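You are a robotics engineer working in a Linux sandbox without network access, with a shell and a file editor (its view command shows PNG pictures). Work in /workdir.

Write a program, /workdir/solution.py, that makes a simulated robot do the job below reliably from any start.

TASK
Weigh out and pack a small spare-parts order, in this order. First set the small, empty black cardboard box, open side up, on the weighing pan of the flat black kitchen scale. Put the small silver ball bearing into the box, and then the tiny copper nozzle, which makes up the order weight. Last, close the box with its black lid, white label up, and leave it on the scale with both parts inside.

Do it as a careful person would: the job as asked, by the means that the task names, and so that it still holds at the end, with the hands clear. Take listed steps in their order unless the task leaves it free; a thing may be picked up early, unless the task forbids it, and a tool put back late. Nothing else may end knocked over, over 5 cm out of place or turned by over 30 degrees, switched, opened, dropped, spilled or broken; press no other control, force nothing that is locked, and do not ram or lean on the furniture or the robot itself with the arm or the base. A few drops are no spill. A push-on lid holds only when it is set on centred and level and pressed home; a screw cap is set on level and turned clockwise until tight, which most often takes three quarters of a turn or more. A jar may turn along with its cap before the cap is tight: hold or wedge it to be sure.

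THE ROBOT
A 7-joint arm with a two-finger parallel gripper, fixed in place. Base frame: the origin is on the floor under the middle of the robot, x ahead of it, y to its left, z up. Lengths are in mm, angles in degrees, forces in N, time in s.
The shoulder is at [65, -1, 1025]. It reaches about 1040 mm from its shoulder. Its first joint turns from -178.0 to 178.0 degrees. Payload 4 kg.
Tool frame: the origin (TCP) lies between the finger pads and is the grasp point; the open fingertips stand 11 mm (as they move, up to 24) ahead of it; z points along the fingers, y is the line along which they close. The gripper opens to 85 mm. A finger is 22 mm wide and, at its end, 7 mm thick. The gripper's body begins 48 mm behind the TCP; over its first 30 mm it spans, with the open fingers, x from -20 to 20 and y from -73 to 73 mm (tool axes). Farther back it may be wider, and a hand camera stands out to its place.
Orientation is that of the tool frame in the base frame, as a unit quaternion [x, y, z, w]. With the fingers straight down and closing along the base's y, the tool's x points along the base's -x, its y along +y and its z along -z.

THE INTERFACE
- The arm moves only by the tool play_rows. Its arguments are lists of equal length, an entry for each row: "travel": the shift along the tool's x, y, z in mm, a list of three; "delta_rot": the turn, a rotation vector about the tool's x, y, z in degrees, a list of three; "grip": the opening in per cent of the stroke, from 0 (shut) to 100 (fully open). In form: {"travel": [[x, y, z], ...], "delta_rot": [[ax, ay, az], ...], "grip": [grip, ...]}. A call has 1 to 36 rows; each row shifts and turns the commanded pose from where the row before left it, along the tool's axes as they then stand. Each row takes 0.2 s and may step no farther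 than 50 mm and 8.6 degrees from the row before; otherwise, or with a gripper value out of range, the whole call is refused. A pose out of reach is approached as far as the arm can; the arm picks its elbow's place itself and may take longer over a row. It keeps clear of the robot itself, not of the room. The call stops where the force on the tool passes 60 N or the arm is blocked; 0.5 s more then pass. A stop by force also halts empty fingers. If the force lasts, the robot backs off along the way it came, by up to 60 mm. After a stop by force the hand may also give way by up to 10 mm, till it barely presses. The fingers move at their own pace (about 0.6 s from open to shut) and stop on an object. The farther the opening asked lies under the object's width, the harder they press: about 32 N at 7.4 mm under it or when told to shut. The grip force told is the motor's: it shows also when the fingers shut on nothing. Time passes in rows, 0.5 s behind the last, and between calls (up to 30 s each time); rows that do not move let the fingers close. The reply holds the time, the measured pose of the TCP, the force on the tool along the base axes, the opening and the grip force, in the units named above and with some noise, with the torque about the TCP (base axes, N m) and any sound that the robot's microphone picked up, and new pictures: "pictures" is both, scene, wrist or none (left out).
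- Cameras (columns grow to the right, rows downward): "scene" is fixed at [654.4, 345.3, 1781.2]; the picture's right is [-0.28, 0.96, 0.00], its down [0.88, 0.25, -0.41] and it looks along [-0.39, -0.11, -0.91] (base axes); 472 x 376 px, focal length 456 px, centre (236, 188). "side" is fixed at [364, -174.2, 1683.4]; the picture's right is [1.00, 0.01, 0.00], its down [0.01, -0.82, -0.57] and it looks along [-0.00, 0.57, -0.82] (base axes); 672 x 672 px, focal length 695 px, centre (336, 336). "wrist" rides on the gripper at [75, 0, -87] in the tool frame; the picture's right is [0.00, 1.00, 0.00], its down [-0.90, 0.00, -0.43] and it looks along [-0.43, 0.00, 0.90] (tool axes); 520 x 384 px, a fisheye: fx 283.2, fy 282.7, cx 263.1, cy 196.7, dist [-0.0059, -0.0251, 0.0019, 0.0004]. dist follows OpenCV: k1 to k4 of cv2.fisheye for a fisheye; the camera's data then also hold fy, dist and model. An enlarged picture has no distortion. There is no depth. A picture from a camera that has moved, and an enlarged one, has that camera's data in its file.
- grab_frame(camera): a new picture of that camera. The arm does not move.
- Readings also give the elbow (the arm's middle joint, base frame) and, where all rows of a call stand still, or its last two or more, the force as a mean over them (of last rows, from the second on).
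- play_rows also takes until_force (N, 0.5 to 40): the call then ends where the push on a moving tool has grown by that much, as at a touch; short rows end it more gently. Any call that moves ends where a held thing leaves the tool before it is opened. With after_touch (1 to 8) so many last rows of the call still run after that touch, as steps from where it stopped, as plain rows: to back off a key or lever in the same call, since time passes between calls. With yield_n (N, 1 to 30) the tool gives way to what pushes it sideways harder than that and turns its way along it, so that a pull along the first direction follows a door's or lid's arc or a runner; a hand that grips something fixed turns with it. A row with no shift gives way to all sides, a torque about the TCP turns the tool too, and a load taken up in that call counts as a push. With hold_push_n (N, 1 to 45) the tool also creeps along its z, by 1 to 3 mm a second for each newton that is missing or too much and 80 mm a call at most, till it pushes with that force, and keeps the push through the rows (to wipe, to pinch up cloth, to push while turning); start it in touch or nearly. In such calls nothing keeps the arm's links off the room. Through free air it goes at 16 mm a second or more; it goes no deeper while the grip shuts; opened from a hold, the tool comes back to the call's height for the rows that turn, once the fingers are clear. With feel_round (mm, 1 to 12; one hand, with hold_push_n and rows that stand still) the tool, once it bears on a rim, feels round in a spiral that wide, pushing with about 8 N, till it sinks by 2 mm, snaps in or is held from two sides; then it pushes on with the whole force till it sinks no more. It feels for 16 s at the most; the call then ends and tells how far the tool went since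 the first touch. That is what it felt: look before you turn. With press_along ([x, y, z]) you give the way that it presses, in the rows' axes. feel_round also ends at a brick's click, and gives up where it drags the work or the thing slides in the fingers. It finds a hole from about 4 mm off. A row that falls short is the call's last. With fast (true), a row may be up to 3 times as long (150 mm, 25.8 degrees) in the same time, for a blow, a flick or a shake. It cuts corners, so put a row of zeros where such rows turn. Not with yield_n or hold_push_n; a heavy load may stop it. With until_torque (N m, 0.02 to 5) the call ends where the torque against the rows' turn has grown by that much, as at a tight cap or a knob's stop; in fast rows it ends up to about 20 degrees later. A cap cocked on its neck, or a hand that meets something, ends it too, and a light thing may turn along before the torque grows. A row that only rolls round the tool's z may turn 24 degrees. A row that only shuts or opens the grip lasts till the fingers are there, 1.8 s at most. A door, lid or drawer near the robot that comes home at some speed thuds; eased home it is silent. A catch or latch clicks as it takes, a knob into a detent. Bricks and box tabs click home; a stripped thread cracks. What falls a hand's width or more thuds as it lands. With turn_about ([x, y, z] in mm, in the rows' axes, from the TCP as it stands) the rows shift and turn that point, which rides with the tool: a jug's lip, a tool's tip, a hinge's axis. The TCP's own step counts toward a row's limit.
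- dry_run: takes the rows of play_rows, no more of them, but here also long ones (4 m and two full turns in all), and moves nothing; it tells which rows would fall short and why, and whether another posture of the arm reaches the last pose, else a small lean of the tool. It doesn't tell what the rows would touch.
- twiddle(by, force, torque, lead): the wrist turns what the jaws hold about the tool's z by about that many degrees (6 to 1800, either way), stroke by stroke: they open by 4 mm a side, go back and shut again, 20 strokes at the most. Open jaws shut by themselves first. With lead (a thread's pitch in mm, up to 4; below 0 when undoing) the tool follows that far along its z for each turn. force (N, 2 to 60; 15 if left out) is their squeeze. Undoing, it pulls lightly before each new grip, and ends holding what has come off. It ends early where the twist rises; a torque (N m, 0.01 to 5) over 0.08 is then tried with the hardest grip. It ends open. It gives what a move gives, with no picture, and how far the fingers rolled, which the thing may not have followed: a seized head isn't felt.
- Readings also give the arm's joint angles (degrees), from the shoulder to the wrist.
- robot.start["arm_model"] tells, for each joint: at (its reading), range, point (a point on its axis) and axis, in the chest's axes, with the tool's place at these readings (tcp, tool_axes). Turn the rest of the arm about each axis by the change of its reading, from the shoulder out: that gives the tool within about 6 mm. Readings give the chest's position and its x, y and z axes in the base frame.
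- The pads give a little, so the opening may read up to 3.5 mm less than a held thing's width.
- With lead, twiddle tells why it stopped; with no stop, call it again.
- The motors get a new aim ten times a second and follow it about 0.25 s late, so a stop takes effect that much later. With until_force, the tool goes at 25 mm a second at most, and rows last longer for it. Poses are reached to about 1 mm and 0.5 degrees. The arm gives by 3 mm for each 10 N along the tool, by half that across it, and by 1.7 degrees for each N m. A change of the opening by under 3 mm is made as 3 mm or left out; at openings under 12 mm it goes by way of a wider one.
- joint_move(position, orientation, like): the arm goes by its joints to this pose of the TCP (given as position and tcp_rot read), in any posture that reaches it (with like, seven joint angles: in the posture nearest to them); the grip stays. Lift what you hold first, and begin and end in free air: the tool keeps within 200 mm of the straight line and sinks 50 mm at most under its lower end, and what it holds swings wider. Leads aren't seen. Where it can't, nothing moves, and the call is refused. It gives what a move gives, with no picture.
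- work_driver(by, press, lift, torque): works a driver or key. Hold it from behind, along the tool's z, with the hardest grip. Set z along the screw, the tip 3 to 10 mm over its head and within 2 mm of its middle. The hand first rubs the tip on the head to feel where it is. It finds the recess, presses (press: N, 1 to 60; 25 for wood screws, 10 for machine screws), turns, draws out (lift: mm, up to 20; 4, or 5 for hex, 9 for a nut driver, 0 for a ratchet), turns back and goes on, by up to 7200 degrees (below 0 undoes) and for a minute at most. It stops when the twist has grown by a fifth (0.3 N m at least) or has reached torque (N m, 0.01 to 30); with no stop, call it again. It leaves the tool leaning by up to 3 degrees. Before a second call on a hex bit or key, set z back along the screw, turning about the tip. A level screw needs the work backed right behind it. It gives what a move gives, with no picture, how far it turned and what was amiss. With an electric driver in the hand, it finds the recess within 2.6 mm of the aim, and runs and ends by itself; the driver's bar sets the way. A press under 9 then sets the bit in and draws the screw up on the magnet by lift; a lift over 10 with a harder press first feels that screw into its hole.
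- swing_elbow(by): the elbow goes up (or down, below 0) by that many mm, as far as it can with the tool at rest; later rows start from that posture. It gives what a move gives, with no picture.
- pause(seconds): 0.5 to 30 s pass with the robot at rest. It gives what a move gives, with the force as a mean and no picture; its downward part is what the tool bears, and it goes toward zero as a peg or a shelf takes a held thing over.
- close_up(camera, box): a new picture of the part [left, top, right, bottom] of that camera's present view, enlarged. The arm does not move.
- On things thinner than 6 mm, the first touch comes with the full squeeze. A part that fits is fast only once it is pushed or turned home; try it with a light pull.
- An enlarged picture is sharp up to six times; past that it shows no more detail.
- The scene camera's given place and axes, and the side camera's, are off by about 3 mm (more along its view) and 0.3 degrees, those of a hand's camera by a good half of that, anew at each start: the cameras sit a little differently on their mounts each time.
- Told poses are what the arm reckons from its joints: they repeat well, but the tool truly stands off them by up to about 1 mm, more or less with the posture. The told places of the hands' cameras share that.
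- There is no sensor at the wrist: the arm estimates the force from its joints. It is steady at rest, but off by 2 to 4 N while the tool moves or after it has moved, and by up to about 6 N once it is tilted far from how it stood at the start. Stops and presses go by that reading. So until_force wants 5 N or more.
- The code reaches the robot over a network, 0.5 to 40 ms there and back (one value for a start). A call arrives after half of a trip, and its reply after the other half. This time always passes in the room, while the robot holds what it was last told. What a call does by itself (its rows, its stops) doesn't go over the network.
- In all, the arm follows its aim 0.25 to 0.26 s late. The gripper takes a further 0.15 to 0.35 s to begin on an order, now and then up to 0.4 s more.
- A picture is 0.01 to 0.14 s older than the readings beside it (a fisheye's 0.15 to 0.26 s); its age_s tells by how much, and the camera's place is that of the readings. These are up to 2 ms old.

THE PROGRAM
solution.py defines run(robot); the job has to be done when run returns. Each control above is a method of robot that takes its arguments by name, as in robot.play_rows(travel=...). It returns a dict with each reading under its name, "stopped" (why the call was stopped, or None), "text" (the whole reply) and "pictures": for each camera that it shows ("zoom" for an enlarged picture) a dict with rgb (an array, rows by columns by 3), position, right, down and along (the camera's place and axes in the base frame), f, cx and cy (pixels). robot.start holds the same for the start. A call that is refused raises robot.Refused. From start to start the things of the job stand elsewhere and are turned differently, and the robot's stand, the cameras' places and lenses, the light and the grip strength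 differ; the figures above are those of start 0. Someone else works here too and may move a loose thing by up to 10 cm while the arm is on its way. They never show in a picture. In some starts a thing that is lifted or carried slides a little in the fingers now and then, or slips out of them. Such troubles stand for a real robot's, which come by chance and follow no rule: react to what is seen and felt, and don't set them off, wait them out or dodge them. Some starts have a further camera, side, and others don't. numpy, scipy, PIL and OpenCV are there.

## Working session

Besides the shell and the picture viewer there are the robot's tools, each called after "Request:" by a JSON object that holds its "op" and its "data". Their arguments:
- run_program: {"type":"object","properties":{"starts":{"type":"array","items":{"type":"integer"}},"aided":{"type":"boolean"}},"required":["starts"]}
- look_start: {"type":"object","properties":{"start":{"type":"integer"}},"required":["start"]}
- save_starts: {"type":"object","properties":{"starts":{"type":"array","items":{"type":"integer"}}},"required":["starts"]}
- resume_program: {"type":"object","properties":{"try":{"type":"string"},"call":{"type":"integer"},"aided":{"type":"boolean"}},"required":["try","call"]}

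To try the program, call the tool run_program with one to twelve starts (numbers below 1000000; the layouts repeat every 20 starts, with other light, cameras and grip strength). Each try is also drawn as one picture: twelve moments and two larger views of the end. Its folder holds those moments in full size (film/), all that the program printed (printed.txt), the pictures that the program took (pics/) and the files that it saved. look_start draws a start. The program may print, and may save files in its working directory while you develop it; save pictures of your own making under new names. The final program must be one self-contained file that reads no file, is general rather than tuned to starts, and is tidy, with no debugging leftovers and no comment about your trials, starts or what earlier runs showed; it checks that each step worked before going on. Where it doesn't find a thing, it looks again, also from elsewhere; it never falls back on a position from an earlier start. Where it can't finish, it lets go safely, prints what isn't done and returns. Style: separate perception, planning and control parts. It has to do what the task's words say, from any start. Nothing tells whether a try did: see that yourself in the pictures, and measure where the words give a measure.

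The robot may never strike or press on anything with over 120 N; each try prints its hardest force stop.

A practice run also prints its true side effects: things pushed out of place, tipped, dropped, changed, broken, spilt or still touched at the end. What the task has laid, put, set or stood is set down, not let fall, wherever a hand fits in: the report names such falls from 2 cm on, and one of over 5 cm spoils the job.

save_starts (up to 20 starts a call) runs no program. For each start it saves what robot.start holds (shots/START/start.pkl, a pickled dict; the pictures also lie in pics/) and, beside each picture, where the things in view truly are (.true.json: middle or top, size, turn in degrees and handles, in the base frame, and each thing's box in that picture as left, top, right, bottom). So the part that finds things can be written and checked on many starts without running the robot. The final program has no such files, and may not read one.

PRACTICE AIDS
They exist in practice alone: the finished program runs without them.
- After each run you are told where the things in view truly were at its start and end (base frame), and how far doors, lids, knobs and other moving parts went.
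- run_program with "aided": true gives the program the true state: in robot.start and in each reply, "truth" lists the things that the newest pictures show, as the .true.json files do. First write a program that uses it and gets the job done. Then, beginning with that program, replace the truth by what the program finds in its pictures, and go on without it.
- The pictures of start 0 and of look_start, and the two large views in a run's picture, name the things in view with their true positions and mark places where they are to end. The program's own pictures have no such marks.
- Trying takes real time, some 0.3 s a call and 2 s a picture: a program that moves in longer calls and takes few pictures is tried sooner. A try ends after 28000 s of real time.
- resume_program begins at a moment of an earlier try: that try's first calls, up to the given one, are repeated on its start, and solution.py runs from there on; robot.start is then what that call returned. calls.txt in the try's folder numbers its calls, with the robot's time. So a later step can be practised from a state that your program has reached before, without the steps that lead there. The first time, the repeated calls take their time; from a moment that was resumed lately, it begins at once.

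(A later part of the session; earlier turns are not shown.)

```bash
cd /workdir && ls && wc -l src/*.py && cat dev/build.sh && cat src/g_job.py
```

```text
__pycache__
dev
pics
runs
shots
solution.py
src
start0
v
  108 src/a_geom.py
  110 src/b_view.py
  224 src/c_find.py
  199 src/d_scene.py
  236 src/e_plan.py
  120 src/f_arm.py
  380 src/g_job.py
 1377 total
#!/bin/bash
cd /workdir; cat src/*.py > solution.py; [ "$1" = t ] && cat dev/trace.py >> solution.py; [ -n "$2" ] && cat $2 >> solution.py; python3 -m py_compile solution.py && wc -l solution.py


# ----------------------------------------------------------------------------- the job

# A thing in the hand: how it is held, and where it was taken from.
Held = namedtuple("Held", "kind grip origin")


@contextmanager
def reported(when):
    """Prints a setback instead of passing it on."""
    try:
        yield
    except Setback as setback:
        print(f"{when}: {setback}.")


class Job:
    """Looks at how far the order has come, does the next step, and looks again."""

    MOST_STEPS = 16

    def __init__(self, robot):
        self.arm, self.mount, self.scene = Arm(robot), MOUNT, Scene()
        self.map = Map(self.scene)
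        self.overview = []          # the latest views of the whole bench
        self.places = {}            # where each thing was last seen or let go
        self.failed_grips, self.slides_left = [], 3
        self.held, self.lid_taken = None, False
        self.left = "the box is not on the scale"

    def do(self):
        for _ in range(self.MOST_STEPS):
            try:
                step = self.next_step()
                if step is None:
                    return self.arm.move(look_pose(self.scene.box.p, LOOK_HEIGHT + 60))
                step()
            except Setback as setback:
                print(f"Trying again: {setback}.")
                self.let_go()
        raise GiveUp("too many setbacks")

    # Looking.

    def look(self, point=None, radius=None):
        return View(self.arm.picture(point, radius), self.arm.pose, self.mount)

    def look_down(self, point, radius=150, height=LOOK_HEIGHT):
        self.arm.asked = FULL_OPENING
        if self.arm.wound_up:
            self.go_high(point)
        self.arm.move(look_pose(point, height))
        return self.look(point, radius)

    def go_high(self, point):
        """Takes the hand over a point at a height where the arm can safely change its posture."""
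        if self.arm.pose.p[2] < high_pose(point).p[2] - 60:
            self.arm.move(high_pose(self.arm.pose.p))
        self.arm.unwind(high_pose(point))

    def survey(self, azimuths):
        """Pictures of the bench from above, each with the tool's pose."""
        shots = []
        self.arm.asked = FULL_OPENING
        for point in survey_points(azimuths):
            if self.arm.wound_up or not shots:
                self.go_high(point)
            else:
                with reported("While looking round"):
                    self.arm.move(high_pose(point), 48)
            shots.append((self.arm.picture(), self.arm.pose))
        return shots

    def get_bearings(self):
        """Calibrates the camera, finds the scale, and measures the bench: last by the lid's sharp label."""
        scene = self.scene
        for azimuths in (USUAL_AZIMUTHS, ALL_AZIMUTHS):
            shots = self.survey(azimuths)
            self.mount = calibrate_mount([picture for picture, _ in shots])
            self.overview = [View(picture, tool, self.mount) for picture, tool in shots]
            scene.bench = measure_bench(self.overview)
            for view in self.overview:
                self.map.take_in(view)
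            if any(scene.find_scale(view, view.middle(scene.bench.z), 220) for view in self.overview[::-1]):
                return scene.learn_height(self.locate(THE_LID)[0])
        raise GiveUp("the scale was not found")

    def locate_scale(self, view=None):
        """Updates the scale's pose, from the given view if that shows it."""
        near = self.scene.scale.p
        if not (view and self.scene.find_scale(view, near, 110)):
            view = self.look_down(near, 230, 380)
            self.map.take_in(view)
            if not self.scene.find_scale(view, near, 130):
                self.get_bearings()

    def likely_places(self, kind):
        """Places to look for a thing: where it was, on the scale, and wherever a survey shows one."""
        if kind.name in self.places:
            yield self.places[kind.name]
        for azimuths in (None, USUAL_AZIMUTHS, ALL_AZIMUTHS):
            if azimuths:
                self.overview = [View(*shot, self.mount) for shot in self.survey(azimuths)]
            elif kind.name in self.places:
                continue
            found = [self.scene.glimpse(kind, view) for view in self.overview]
            for one in distinct(filter(None, found), 60, 3):
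                yield one.pose.p
            yield self.scene.pan.p

    def locate(self, kind):
        """A thing's exact pose, and a wide view from straight above it."""
        for place in self.likely_places(kind):
            for _ in range(4):
                view = self.look_down(place * [1, 1, 0] + self.scene.bench.z * UP)
                rough = (self.scene.find(kind, view, place, 16, True)
                         or self.scene.find(kind, view, place, 120, True))
                if rough is None:
                    break
                place, aside = rough.pose.p, apart(rough.pose.p, place)
                exact = aside < 25 and self.scene.find(kind, self.look(place, 50), place, 12)
                if exact:
                    self.places[kind.name] = exact.pose.p
                    return exact.pose, view
        raise GiveUp(f"the {kind.name} was not found")

    def next_step(self):
        """Checks the state of the order and returns the step that is due, or None when it is done."""
        scene = self.scene
        if scene.scale is None:
            return self.get_bearings
        lid = self.lid_taken and self.lid_on_box()
        if lid:
            return None if is_closed(lid, scene.box) else self.close_box
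        scene.box, view = self.locate(THE_BOX)
        if apart(scene.box.p, scene.pan.p) < 120:
            self.map.take_in(view)
            self.locate_scale(view)
        if not scene.is_on_pan(scene.box):
            self.left = "the box is not on the scale's pan"
            return self.set_box
        scene.inside = scene.contents(self.look(scene.box.p, 50))
        for kind in (THE_BEARING, THE_NOZZLE):
            if kind.name not in scene.inside or scene.is_on_bearing(scene.inside[kind.name]):
                self.left = f"the {kind.name} is not in the box, and the box is open"
                return lambda: self.put_in(kind)
        self.left = "the box is not closed"
        return self.close_box

    def lid_on_box(self):
        """The lid's pose if it lies on the box, well or badly."""
        box = self.scene.box
        lid = self.scene.find(THE_LID, self.look_down(box.p, 65, 170), box.p, 35)
        if lid is None or lid.pose.p[2] < box.p[2] + 2:
            return None
        self.places[THE_LID.name] = lid.pose.p
        return lid.pose

    # Handling.

    def size_up(self, kind):
        """The frame in which a thing is to be gripped, and whether the thing is on its side."""
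        scene = self.scene
        pose, view = self.locate(kind)
        self.map.take_in(view)
        if kind is THE_BEARING:
            return (upright_frame(pose), True) if pose.tilt > 25 else (level(*pose.p), False)
        if kind is not THE_NOZZLE:
            return pose, False
        if scene.is_on_bearing(pose):
            pose = Pose(view.slid(pose.p, scene.box.p[2] + FLOOR + BEARING[2]), pose.R)
        return pose, is_lying(self.look(pose.p, 50), scene.bench, pose)

    def pick(self, kind, goals=()):
        """Takes a thing, making sure up to the last moment that it hasn't been moved."""
        arm, scene = self.arm, self.scene
        pose, lying = self.size_up(kind)
        on_edge = lying and kind is THE_BEARING
        obstacles = self.map.obstacles(kind, pose)
        grip = plan_grip(kind, pose, obstacles, scene.height_at(pose.p), goals, lying, self.failed_grips)
        if grip is None:
            raise GiveUp(f"the {kind.name} is out of reach")
        arm.asked = grip.opening
        arm.move((pose @ grip.tool).shifted(HOVER * UP))
        if not on_edge:
            pose = self.recheck(kind, pose, 6)
        if kind is THE_BOX or kind is THE_LID:
            self.make_room(kind, pose, grip, obstacles)
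        self.failed_grips.append(pose @ grip.tool)
        arm.settle((pose @ grip.tool).shifted(20 * UP))
        if arm.feel(pose @ grip.tool, 9, 4) and arm.off_by(pose @ grip.tool) > 4:
            raise Setback(f"the fingers met something on the way to the {kind.name}")
        if not on_edge:
            pose = self.recheck(kind, pose, 4)
            scene.learn_height(pose)
            arm.settle(pose @ grip.tool)
        if not arm.grip(grip.width - kind.squeeze):
            arm.jaws(grip.opening)
            raise Setback(f"the fingers missed the {kind.name}")
        self.failed_grips.pop()
        self.held = Held(kind, grip, pose)
        if on_edge:
            raise Setback("the bearing stands on edge and is first laid flat")

    def recheck(self, kind, pose, tolerance):
        """The pose of a thing as seen from where the hand is now."""
        view = self.look(pose.p + kind.size[2] / 2 * UP, kind.size[0] / 2 + 20)
        now = self.scene.confirm(kind, view, pose)
        if now is None or apart(now.p, pose.p) > tolerance:
            raise Setback(f"the {kind.name} has moved")
        return level(*now.p) if kind is THE_BEARING else now

    def make_room(self, kind, pose, grip, obstacles):
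        """Where the fingers don't fit round the box or lid, rests them on it, shut, and slides it clear."""
        arm, tool = self.arm, pose @ grip.tool
        failures = sum(apart(tool.p, old.p) < 25 for old in self.failed_grips)
        on_bench = pose.tilt < 5 and pose.p[2] < self.scene.bench.z + 6
        if on_bench and self.slides_left and (failures > 1 or is_hemmed_in(tool, grip.opening, obstacles)):
            self.slides_left -= 1
            arm.jaws(0)
            arm.settle(tool.shifted((kind.size[2] + 8) * UP))
            arm.feel(tool.shifted(-8 * UP))
            start = arm.aim.shifted(-3 * UP)
            arm.follow([start] + path(start, start.shifted(plan_slide(kind, pose, grip, self.map)), 5))
            raise Setback(f"the {kind.name} had to be slid clear first")

    def carry(self, goal):
        """Lifts the held thing to the height of a goal and takes it there, round what is in the way."""
        arm, (kind, grip, origin) = self.arm, self.held
        thing = arm.aim @ grip.tool.inverse()
        lift = max(0.0, goal.p[2] - thing(outline(kind.size, 0))[:, 2].min())
        start = thing.p + lift * UP
        arm.rise(lift, 15)
        if apart(start, goal.p) > 80:
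            via = plan_detour(start, goal.p, self.map, self.map.hazards(kind, origin))
            arm.move(leaned_into_reach(arm.aim.shifted(via - start), via), 28)
        arm.move(leaned_into_reach(goal @ grip.tool, goal.p), 28)

    def set_down(self, pose):
        """Lowers the held thing until it touches at about this pose, lets go and rises."""
        arm, grip = self.arm, self.held.grip
        tool = leaned_into_reach(pose @ grip.tool, pose.p)
        arm.move(tool.shifted(9 * UP), 15)
        if not arm.feel(tool.shifted(-10 * UP)):
            raise Setback(f"there is nothing under the {self.held.kind.name}")
        arm.move(arm.aim.shifted(0.7 * UP))
        self.release(12)

    def release(self, spare):
        """Opens the jaws to so much more than the held thing's width, and rises."""
        opening = max(self.held.grip.width, self.arm.reply["width"]) + spare
        self.arm.jaws(opening)
        self.places[self.held.kind.name], self.held = self.arm.pose([0, 0, fingertip(opening)]), None
        self.arm.rise(HOVER)

    def put_aside(self):
        """Sets the held thing down on a free place on the bench."""
        kind, grip, origin = self.held
        place = self.map.free_place(kind, origin)
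        pose = handiest([level(*place, yaw) for yaw in range(0, 360, 30)], grip)
        self.carry(pose.shifted((SCALE[2] + CARRY) * UP))
        self.set_down(pose)

    def let_go(self):
        """Puts aside what is still in the hand, and takes the open hand clear of the things."""
        with reported("While putting it aside"):
            if self.held and self.arm.gripping:
                return self.put_aside()
        with reported("While taking the hand clear"):
            if self.held:
                self.release(6)
            else:
                self.arm.rise(HOVER)

    def bring_to_box(self, plan):
        """Carries the held thing to just short of the box, from where the camera sees into that.

        plan gives the tool's pose at the box. Returns whether the box is seen there, on the pan.
        """
        scene = self.scene
        for _ in range(3):
            before, tool = scene.box, plan()
            short = before.p - 65 * direction(lean_and_heading(tool)[1]) + CARRY * UP
            self.carry(Pose(short, tool.R @ self.held.grip.tool.R.T))
            view = self.look(before.p + BOX[2] / 2 * UP, 60)
            box = scene.confirm(THE_BOX, view, level(*before.p[:2], scene.pan.p[2], before.yaw), 30)
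            if box is None or not scene.is_on_pan(box):
                break
            scene.box = box
            scene.inside = scene.contents(view)
            if apart(box.p, before.p) < 3:
                return True
        return False

    # The steps.

    def set_box(self):
        self.pick(THE_BOX, both_ways(self.scene.pan.shifted(12 * UP)))
        goal = handiest(both_ways(self.scene.pan), self.held.grip)
        self.carry(goal.shifted((CARRY if self.held.origin.p[2] > goal.p[2] - 5 else 12) * UP))
        if not self.scene.scale_is_in_place(self.look(goal.p + 30 * direction(self.arm.pose.yaw), 130)):
            self.put_aside()
            return self.locate_scale()
        self.set_down(goal)

    def put_in(self, kind):
        def plan():
            others = [pose for name, pose in scene.inside.items() if name != kind.name]
            return plan_drop(kind, self.held.grip, scene.box, others)

        arm, scene = self.arm, self.scene
        self.pick(kind)
        if not self.bring_to_box(plan):
            raise Setback("the box has moved")
        tool = plan()
        arm.move(leaned_into_reach(tool.shifted((CARRY - 6) * UP), tool.p), 25)
        arm.settle(tool.shifted(14 * UP))
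        box = fit_box(self.look(scene.box.p + BOX[2] / 2 * UP, 45), scene.box)
        if box.score < 0.5 or apart(box.pose.p, scene.box.p) > 3:
            raise Setback("the box has moved")
        if arm.feel(tool) and arm.pose.p[2] > tool.p[2] + 8:
            raise Setback(f"the {kind.name} met something over the box")
        self.release(3)

    def close_box(self):
        def plan():
            return handiest(both_ways(scene.box.shifted(CARRY * UP)), self.held.grip) @ self.held.grip.tool

        arm, scene, self.lid_taken = self.arm, self.scene, True
        self.pick(THE_LID, both_ways(scene.box.shifted(CARRY * UP)))
        if not self.bring_to_box(plan):
            raise Setback("the box has moved")
        self.hook_lid()
        if not self.press_lid():
            if self.bring_to_box(plan):
                raise Setback("the lid didn't go on")
            arm.move(leaned_into_reach(plan(), scene.box.p))    # the box has come along, wedged in the lid
            self.press_lid()
        arm.move(arm.aim.shifted(0.7 * UP))
        self.release(12)

    def hook_lid(self):
        """Gets the lid's walls over the rim of the box, provided that both parts are in that."""
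        arm, box = self.arm, self.scene.box
        if len(self.scene.inside) < 2:
            raise Setback("a part is missing from the box")
        self.measure_lid()
        arm.move(plan_closing(box, self.held.grip)[0].shifted(3 * UP), 25)
        self.measure_lid()
        above, hooking, _ = plan_closing(box, self.held.grip)
        arm.settle(above)
        arm.follow(hooking)

    def press_lid(self):
        """Presses the lid down; returns whether it has gone home."""
        home = plan_closing(self.scene.box, self.held.grip)[2]
        self.arm.feel(home.shifted(-12 * UP), 12, 1)
        return is_closed(self.measure_lid(), self.scene.box)

    def measure_lid(self):
        """Measures how the lid sits in the fingers, which squash it a little; returns its pose."""
        grip = self.held.grip
        guess = self.arm.pose @ grip.tool.inverse()
        across = abs(grip.tool.R[:, 1]).round()
        lid = fit_lid(self.look(guess.p + LID[2] / 2 * UP, 48), guess, 0.03 * across)
        if lid.score < THE_LID.trust:
            raise Setback("the lid has shifted in the fingers")
        self.held = self.held._replace(grip=grip._replace(tool=lid.pose.inverse() @ self.arm.pose))
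        return lid.pose


def run(robot):
    job = Job(robot)
    try:
        job.do()
        print("Done: the box stands closed on the scale with the bearing and the nozzle in it.")
    except GiveUp as reason:
        job.let_go()
        print(f"Not done: {job.left} ({reason}).")
```

```bash
cd /workdir && cat src/a_geom.py src/c_find.py
```

```text
"""Weigh out and pack a spare-parts order: box on the scale, bearing in, nozzle in, lid on.

Lengths are in mm, angles in degrees, forces in N. The parts of this file are geometry,
perception (hand camera only), planning, control, and the job that ties them together.
"""
from collections import namedtuple
from contextlib import contextmanager, suppress

import cv2
import numpy as np
from scipy import ndimage
from scipy.spatial.transform import Rotation

# Sizes of the things. A thing's frame has its origin in the middle of its underside, z up.
SCALE = np.array([216.0, 168.0, 18.0])      # x runs from the display to the far end
DISPLAY = (-98.0, -73.0, -30.0, 30.0)       # x from, x to, y from, y to
BUTTON = np.array([-87.0, -57.0, 21.0])     # the top of the tare button
PAN_MIDDLE, PAN = np.array([18.0, 0.0, 18.0]), np.array([140.0, 146.0])
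BOX, WALL, FLOOR = np.array([53.5, 39.5, 15.0]), 1.55, 2.0
LID, LID_WALL = np.array([58.8, 44.8, 13.0]), 2.0
LABEL = (-28.0, 28.0, -22.0, 14.0)          # on the lid's top, with the barcode towards -y
BEARING, BORE, SEAL = np.array([22.0, 22.0, 7.0]), 4.0, (6.1, 9.3)      # radii: bore, dark seal
NOZZLE = np.array([8.0, 8.0, 12.0])

# The hand, in the tool frame.
FINGER_WIDTH, FINGER_END = 22.0, 7.0
FINGER_PROFILE = ((0, 0), (FINGER_END, 0), (13, 6), (22, 35))       # out from the pad, back from the tip
FULL_OPENING = 85.0
CAMERA_PLACE, CAMERA_PITCH = np.array([75.0, 0.0, -87.0]), 25.5

UP = np.array([0.0, 0.0, 1.0])


# ----------------------------------------------------------------------------- geometry

class Pose:
    """A place p and an orientation R. Calling it maps points from its frame to the outer one."""

    def __init__(self, p=(0, 0, 0), R=np.eye(3)):
        self.p, self.R = np.array(p, float), np.array(R, float)

    def __call__(self, points):
        return np.asarray(points, float) @ self.R.T + self.p

    def __matmul__(self, other):
        return Pose(self(other.p), self.R @ other.R)

    def inverse(self):
        return Pose(-self.p @ self.R, self.R.T)

    def shifted(self, by):
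        return Pose(self.p + by, self.R)

    @property
    def yaw(self):
        return np.degrees(np.arctan2(self.R[1, 0], self.R[0, 0]))

    @property
    def tilt(self):
        return np.degrees(np.arccos(np.clip(abs(self.R[2, 2]), 0, 1)))


def turn(vector):
    return Rotation.from_rotvec(np.array(vector, float), degrees=True).as_matrix()


def turn_of(R):
    return Rotation.from_matrix(R).as_rotvec(degrees=True)


def level(x, y, z, yaw=0.0):
    return Pose([x, y, z], turn(yaw * UP))


def direction(angle):
    return np.array([np.cos(np.radians(angle)), np.sin(np.radians(angle)), 0.0])


def nearest(angle, to, period=360.0):
    """The equivalent of an angle that lies nearest to another."""
    return angle + period * np.round((to - angle) / period)


def apart(a, b):
    """The horizontal distance between two points."""
    return float(np.hypot(a[0] - b[0], a[1] - b[1]))


def rectangle(x0, x1, y0, y1, z):
    """Corners, anticlockwise as seen from above."""
    return np.array([[x0, y0, z], [x1, y0, z], [x1, y1, z], [x0, y1, z]], float)


def outline(size, z, inset=0.0):
    x, y = size[0] / 2 - inset, size[1] / 2 - inset
    return rectangle(-x, x, -y, y, z)


def circle(radius, z, count=24):
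    return np.array([radius * direction(a) + z * UP for a in np.arange(count) * 360 / count])


def fingertip(opening):
    """How far the fingertips stand ahead of the TCP; they swing forward as the jaws shut."""
    return np.sqrt(57.5 ** 2 - (opening / 2 - 5.5) ** 2) - 32.4


MOUNT = Pose(CAMERA_PLACE, turn([0, -CAMERA_PITCH, 0]) @ turn([0, 0, 90]))


Bench = namedtuple("Bench", "z warm red")           # its height and its wood's colour
Sighting = namedtuple("Sighting", "score pose")


def measure_bench(views):
    """The wood's colour, and the height at which the wood looks alike in overlapping views."""
    grey, warm, red = (np.array([getattr(v, name) for v in views]) for name in ("grey", "warm", "red"))
    light = grey > np.percentile(grey, 60)
    bench = Bench(None, np.median(warm[light]), np.median(red[light]))
    grains = []
    for view in views:
        grain = cv2.GaussianBlur(view.grey, (0, 0), 1.2) - cv2.GaussianBlur(view.grey, (0, 0), 5)
        wood = cv2.erode(np.uint8(neutral(view, bench) < 0.5), np.ones((9, 9), np.uint8))
        grains.append(np.tanh(grain / 0.03) * wood)
    x, y, top = np.mean([view.camera.p for view in views], axis=0)

    def likeness(z):
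        laid = np.nan_to_num([v.on_plane(g, level(x, y, z), 450, 0.5) for v, g in zip(views, grains)])
        return (laid.sum(0) ** 2).sum() / (laid ** 2).sum()

    z = max(np.arange(top - 600, top - 250, 4.0), key=likeness)
    return bench._replace(z=max(z + np.arange(-4, 4.1, 0.25), key=likeness))


def neutral(view, bench):
    """0 on bare wood, 1 on black, white or steel things and on the hand itself."""
    dark = np.percentile(view.grey, 90) - 1.3 - view.grey
    return np.clip(np.maximum((bench.warm - view.warm - 0.04) / 0.16, dark / 0.2), 0, 1).astype(np.float32)


def best_of(sightings, least=-np.inf):
    """The sighting with the highest score, or None if there is none over the least."""
    return max((one for one in sightings if one.score > least), key=lambda one: one.score, default=None)


def distinct(sightings, gap, count=4):
    """The best sightings that are not one and the same."""
    kept = []
    for one in sorted(sightings, key=lambda s: -s.score):
        if len(kept) < count and all(apart(one.pose.p, other.pose.p) > gap for other in kept):
            kept.append(one)
    return kept


def peaks(scores, plane, k, gap, count=3):
    """The highest places of a map that is centred on a plane's origin."""
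    scores, r, found = np.nan_to_num(scores, nan=-9), round(gap * k), []
    for _ in range(count):
        row, column = np.unravel_index(np.argmax(scores), scores.shape)
        place = (np.array([column, row]) - len(scores) // 2) / k
        found.append(Sighting(float(scores[row, column]), plane @ level(*place, 0)))
        scores[max(0, row - r):row + r + 1, max(0, column - r):column + r + 1] = -9
    return found


def sweep(view, layers, size, pattern, support, half, k, yaws, gap=20):
    """Scores a pattern at every place and yaw within half of the support's origin.

    The pattern gets, for each layer, a function that gives the layer's mean over a
    rectangle (x from, x to, y from, y to) on the thing's top; unseen parts count as 0.
    """
    n, margin = round(half * k), round((size[0] / 2 + 20) * k)
    blur = max(0.3, 0.4 * view.resolution(support.p) / k)
    layers = [cv2.GaussianBlur(layer, (0, 0), blur) for layer in layers]

    def means(layer, top):
        sums = cv2.integral(np.nan_to_num(view.on_plane(layer, top, (n + margin) / k, k)), sdepth=cv2.CV_64F)

        def mean(*bounds):
            x0, x1, y0, y1 = (margin + int(np.floor(bound * k + 1)) for bound in bounds)
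            strip = sums[y1:y1 + 2 * n + 1] - sums[y0:y0 + 2 * n + 1]
            return (strip[:, x1:x1 + 2 * n + 1] - strip[:, x0:x0 + 2 * n + 1]) / ((x1 - x0) * (y1 - y0))
        return mean

    found = []
    for yaw in yaws:
        top = support @ level(0, 0, size[2], yaw)
        scores = pattern(*[means(layer, top) for layer in layers])
        found += peaks(scores, support @ level(0, 0, 0, yaw), k, gap)
    return distinct(found, gap)


def bands(x0, x1, y0, y1, start, end, trim=0.0):
    """The four strips that lie from start to end outside a rectangle's sides; +y comes last."""
    return [(x0 - end, x0 - start, y0 + trim, y1 - trim), (x1 + start, x1 + end, y0 + trim, y1 - trim),
            (x0 + trim, x1 - trim, y0 - end, y0 - start), (x0 + trim, x1 - trim, y1 + start, y1 + end)]


def bounds_of(size):
    return -size[0] / 2, size[0] / 2, -size[1] / 2, size[1] / 2


def spot_scale(view, bench, support, half):
    """A large slab that is not wood, with a bright, greenish display near one end."""
    def pattern(slab, grey, red):
        inside = [slab(*band) for band in bands(*bounds_of(SCALE), -14, -2, 20)]
        outside = [slab(*band) for band in bands(*bounds_of(SCALE), 2, 14, 20)]
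        steps = np.sort(np.subtract(inside, outside) / 2, axis=0)
        around = bands(*DISPLAY, 2, 8)
        lit = grey(*DISPLAY) - np.mean([grey(*band) for band in around], axis=0)
        green = np.mean([red(*band) for band in around], axis=0) - red(*DISPLAY)
        display = np.clip(lit / 0.6, 0, 1) / 2 + np.clip(green / 0.08, 0, 1) / 2
        return (steps.mean(0) + steps[1] + display) / 3
    layers = [2 * neutral(view, bench) - 1, view.grey, view.red]
    return sweep(view, layers, SCALE, pattern, support, half, 0.4, range(0, 360, 5))


def spot_box(view, bench, support, half):
    """A black patch of the box's size with wood round it."""
    def pattern(black, wood):
        inside = np.min([black(*band) for band in bands(*bounds_of(BOX), -14, -2, 2)], axis=0)
        outside = np.sort([wood(*band) for band in bands(*bounds_of(BOX), 4, 11)], axis=0)
        return inside * (outside.mean(0) + outside[1]) / 2
    black = np.clip((np.percentile(view.grey, 90) - 0.4 - view.grey) / 0.4, 0, 1).astype(np.float32)
    layers = [black, 1 - neutral(view, bench)]
    return sweep(view, layers, BOX * [1, 1, 0.5], pattern, support, half, 0.6, range(0, 180, 15))


def spot_rim(view, bench, support, half):
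    """The two edges of the box's rim on all four sides; this works on the black pan too."""
    def pattern(shade):
        total = 0
        for part in (-1, 1):
            x, y = np.sort([2 * part, (BOX[0] / 2 - 3) * part]), np.sort([2 * part, (BOX[1] / 2 - 3) * part])
            inner, rim, outer = (
                np.array([shade(*band[:2], *y) for band in strips[:2]] + [shade(*x, *band[2:]) for band in strips[2:]])
                for strips in (bands(*bounds_of(BOX), *span) for span in ((-WALL - 1, -WALL), (-WALL, 0), (0, 1))))
            total = total + (np.tanh(abs(rim - inner) / 0.15) + np.tanh(abs(rim - outer) / 0.15)) / 4
        return (total.min(0) + total.mean(0)) / 2
    return sweep(view, [view.grey], BOX, pattern, support, half, 2.0, range(0, 180, 3), 1.2)


def spot_lid(view, bench, support, half):
    """A white label with a barcode along one side and a black strip along the other."""
    def pattern(blue):
        inside = [blue(*band) for band in bands(*LABEL, -2.5, 0, 3)]
        outside = [blue(*band) for band in bands(*LABEL, 0, 2.5, 3)]
        steps = np.tanh(np.subtract(inside, outside) / 0.4)
        strip = blue(-25, 25, -30, -24) - blue(-25, 25, 15, 21)
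        bars = [blue(-26, -20, *y) + blue(20, 26, *y) - 2 * blue(-18, 18, *y) for y in ((-17.5, -12.5), (4.5, 9.5))]
        way_round = np.tanh(strip / 0.5) + np.tanh((bars[0] - bars[1]) / 0.4)
        return 0.5 * steps.min(0) + 0.3 * steps.mean(0) + 0.1 * way_round
    return sweep(view, [np.log(view.rgb[..., 2] + 8)], LID, pattern, support, half, 0.6, range(0, 360, 8))


def spot_bearing(view, bench, support, half):
    """Two bright steel rings with a dark seal between them."""
    k = 2.0
    grey = cv2.GaussianBlur(view.grey, (0, 0), max(0.3, 0.4 * view.resolution(support.p) / k))
    grey = view.on_plane(grey, support @ level(0, 0, BEARING[2]), half, k)
    unseen, grey = np.float32(np.isnan(grey)), np.nan_to_num(grey)
    radius = np.hypot(*np.mgrid[-12 * k:12 * k + 1, -12 * k:12 * k + 1]) / k
    face = (radius > BORE) & (radius < BEARING[0] / 2 - 0.3)
    weight = face / face.sum()
    rings = np.clip(abs(radius - np.mean(SEAL)) - np.ptp(SEAL) / 2, -0.7, 0.7)
    rings -= (rings * weight).sum()
    rings /= np.sqrt((rings ** 2 * weight).sum())
    spread = cv2.filter2D(grey ** 2, -1, weight) - cv2.filter2D(grey, -1, weight) ** 2
    scores = cv2.filter2D(grey, -1, rings * weight) / np.sqrt(spread.clip(0) + 0.1 ** 2)
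    return peaks(np.where(cv2.filter2D(unseen, -1, weight) < 0.01, scores, 0), support, k, BEARING[0] / 2)


def copper_patches(view, bench, support, half):
    """Small patches that are redder than the wood: sighting (x along the patch), length, breadth."""
    k = 3.0
    red = cv2.GaussianBlur(view.red, (0, 0), max(0.3, 0.4 * view.resolution(support.p)))
    red = np.nan_to_num(view.on_plane(red, support @ level(0, 0, NOZZLE[2] / 2), half, k) - bench.red)
    disc = cv2.getStructuringElement(cv2.MORPH_ELLIPSE, (7, 7))
    mask = cv2.morphologyEx(np.uint8(red > 0.15), cv2.MORPH_CLOSE, disc)
    for contour in cv2.findContours(mask, cv2.RETR_EXTERNAL, cv2.CHAIN_APPROX_SIMPLE)[0]:
        m = cv2.moments(cv2.convexHull(contour))
        if not 15 < m["m00"] / k ** 2 < 170:
            continue
        left, top, width, height = cv2.boundingRect(contour)
        redness = np.percentile(red[top:top + height, left:left + width], 80)
        place = (np.array([m["m10"], m["m01"]]) / m["m00"] - len(red) // 2) / k
        spreads, axes = np.linalg.eigh(np.array([[m["mu20"], m["mu11"]], [m["mu11"], m["mu02"]]]) / m["m00"])
        breadth, length = 4 * np.sqrt(spreads) / k
        score = min(redness / 0.35, 1) * min(breadth / 6, 1) * min(16 / length, 1) ** 2
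        yaw = np.degrees(np.arctan2(axes[1, 1], axes[0, 1]))
        yield Sighting(score, support @ level(*place, 0, yaw)), length, breadth


def spot_nozzle(view, bench, support, half):
    return distinct([one for one, _, _ in copper_patches(view, bench, support, half)], NOZZLE[0])


def is_lying(view, bench, nozzle):
    """Whether the nozzle, seen from straight above, is on its side."""
    return any(length > 1.35 * breadth for _, length, breadth in copper_patches(view, bench, nozzle, 12))


def fit_box(view, guess):
    """Fits the rim, whose two edges are easily taken for one another.

    So the fit is also tried up to a wall's width aside, and scores less if it strays from the guess's height.
    """
    edges = pieces(outline(BOX, BOX[2]), 0) + pieces(outline(BOX, BOX[2], WALL), 0)
    tilt = 3 if guess.tilt > 5 else 0

    def best_from(poses):
        fits = [fit_edges(view, edges, pose, (2, 2, 1.5, tilt, tilt, 3), (1.0, 0.6, 0.4)) for pose in poses]
        return best_of(Sighting(np.tanh(steps / 0.15).mean() - 0.02 * min(abs(pose.p[2] - guess.p[2]), 4), pose)
                       for pose, steps in fits)

    first = best_from([guess @ level(0, 0, 0, yaw) for yaw in (-3, 0, 3)]).pose
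    rim = first(BOX[2] * UP)
    again = first.shifted(view.slid(rim, guess(BOX[2] * UP)[2]) - rim)
    shifts = np.linspace(-WALL, WALL, 5)
    return best_from([first] + [again @ level(x, y, 0) for x in shifts for y in shifts])


def fit_lid(view, guess, squash=(0, 0, 0)):
    edges = pieces(rectangle(*LABEL, LID[2]), 1)
    pose, steps = fit_edges(view, edges, guess, (4, 4, 4, 5, 5, 6), (4, 3, 2, 1, 0.6, 0.4), squash)
    return Sighting(np.mean(steps > 0.8), pose)


def fit_bearing(view, guess):
    edges = pieces(circle(SEAL[0], BEARING[2]), 1) + pieces(circle(SEAL[1], BEARING[2]), -1)
    pose, steps = fit_edges(view, edges, guess, (3, 3, 1.5, 8, 8, 0), (1.5, 1, 0.6, 0.4))
    return Sighting(np.mean(steps > 0.5), pose)
```

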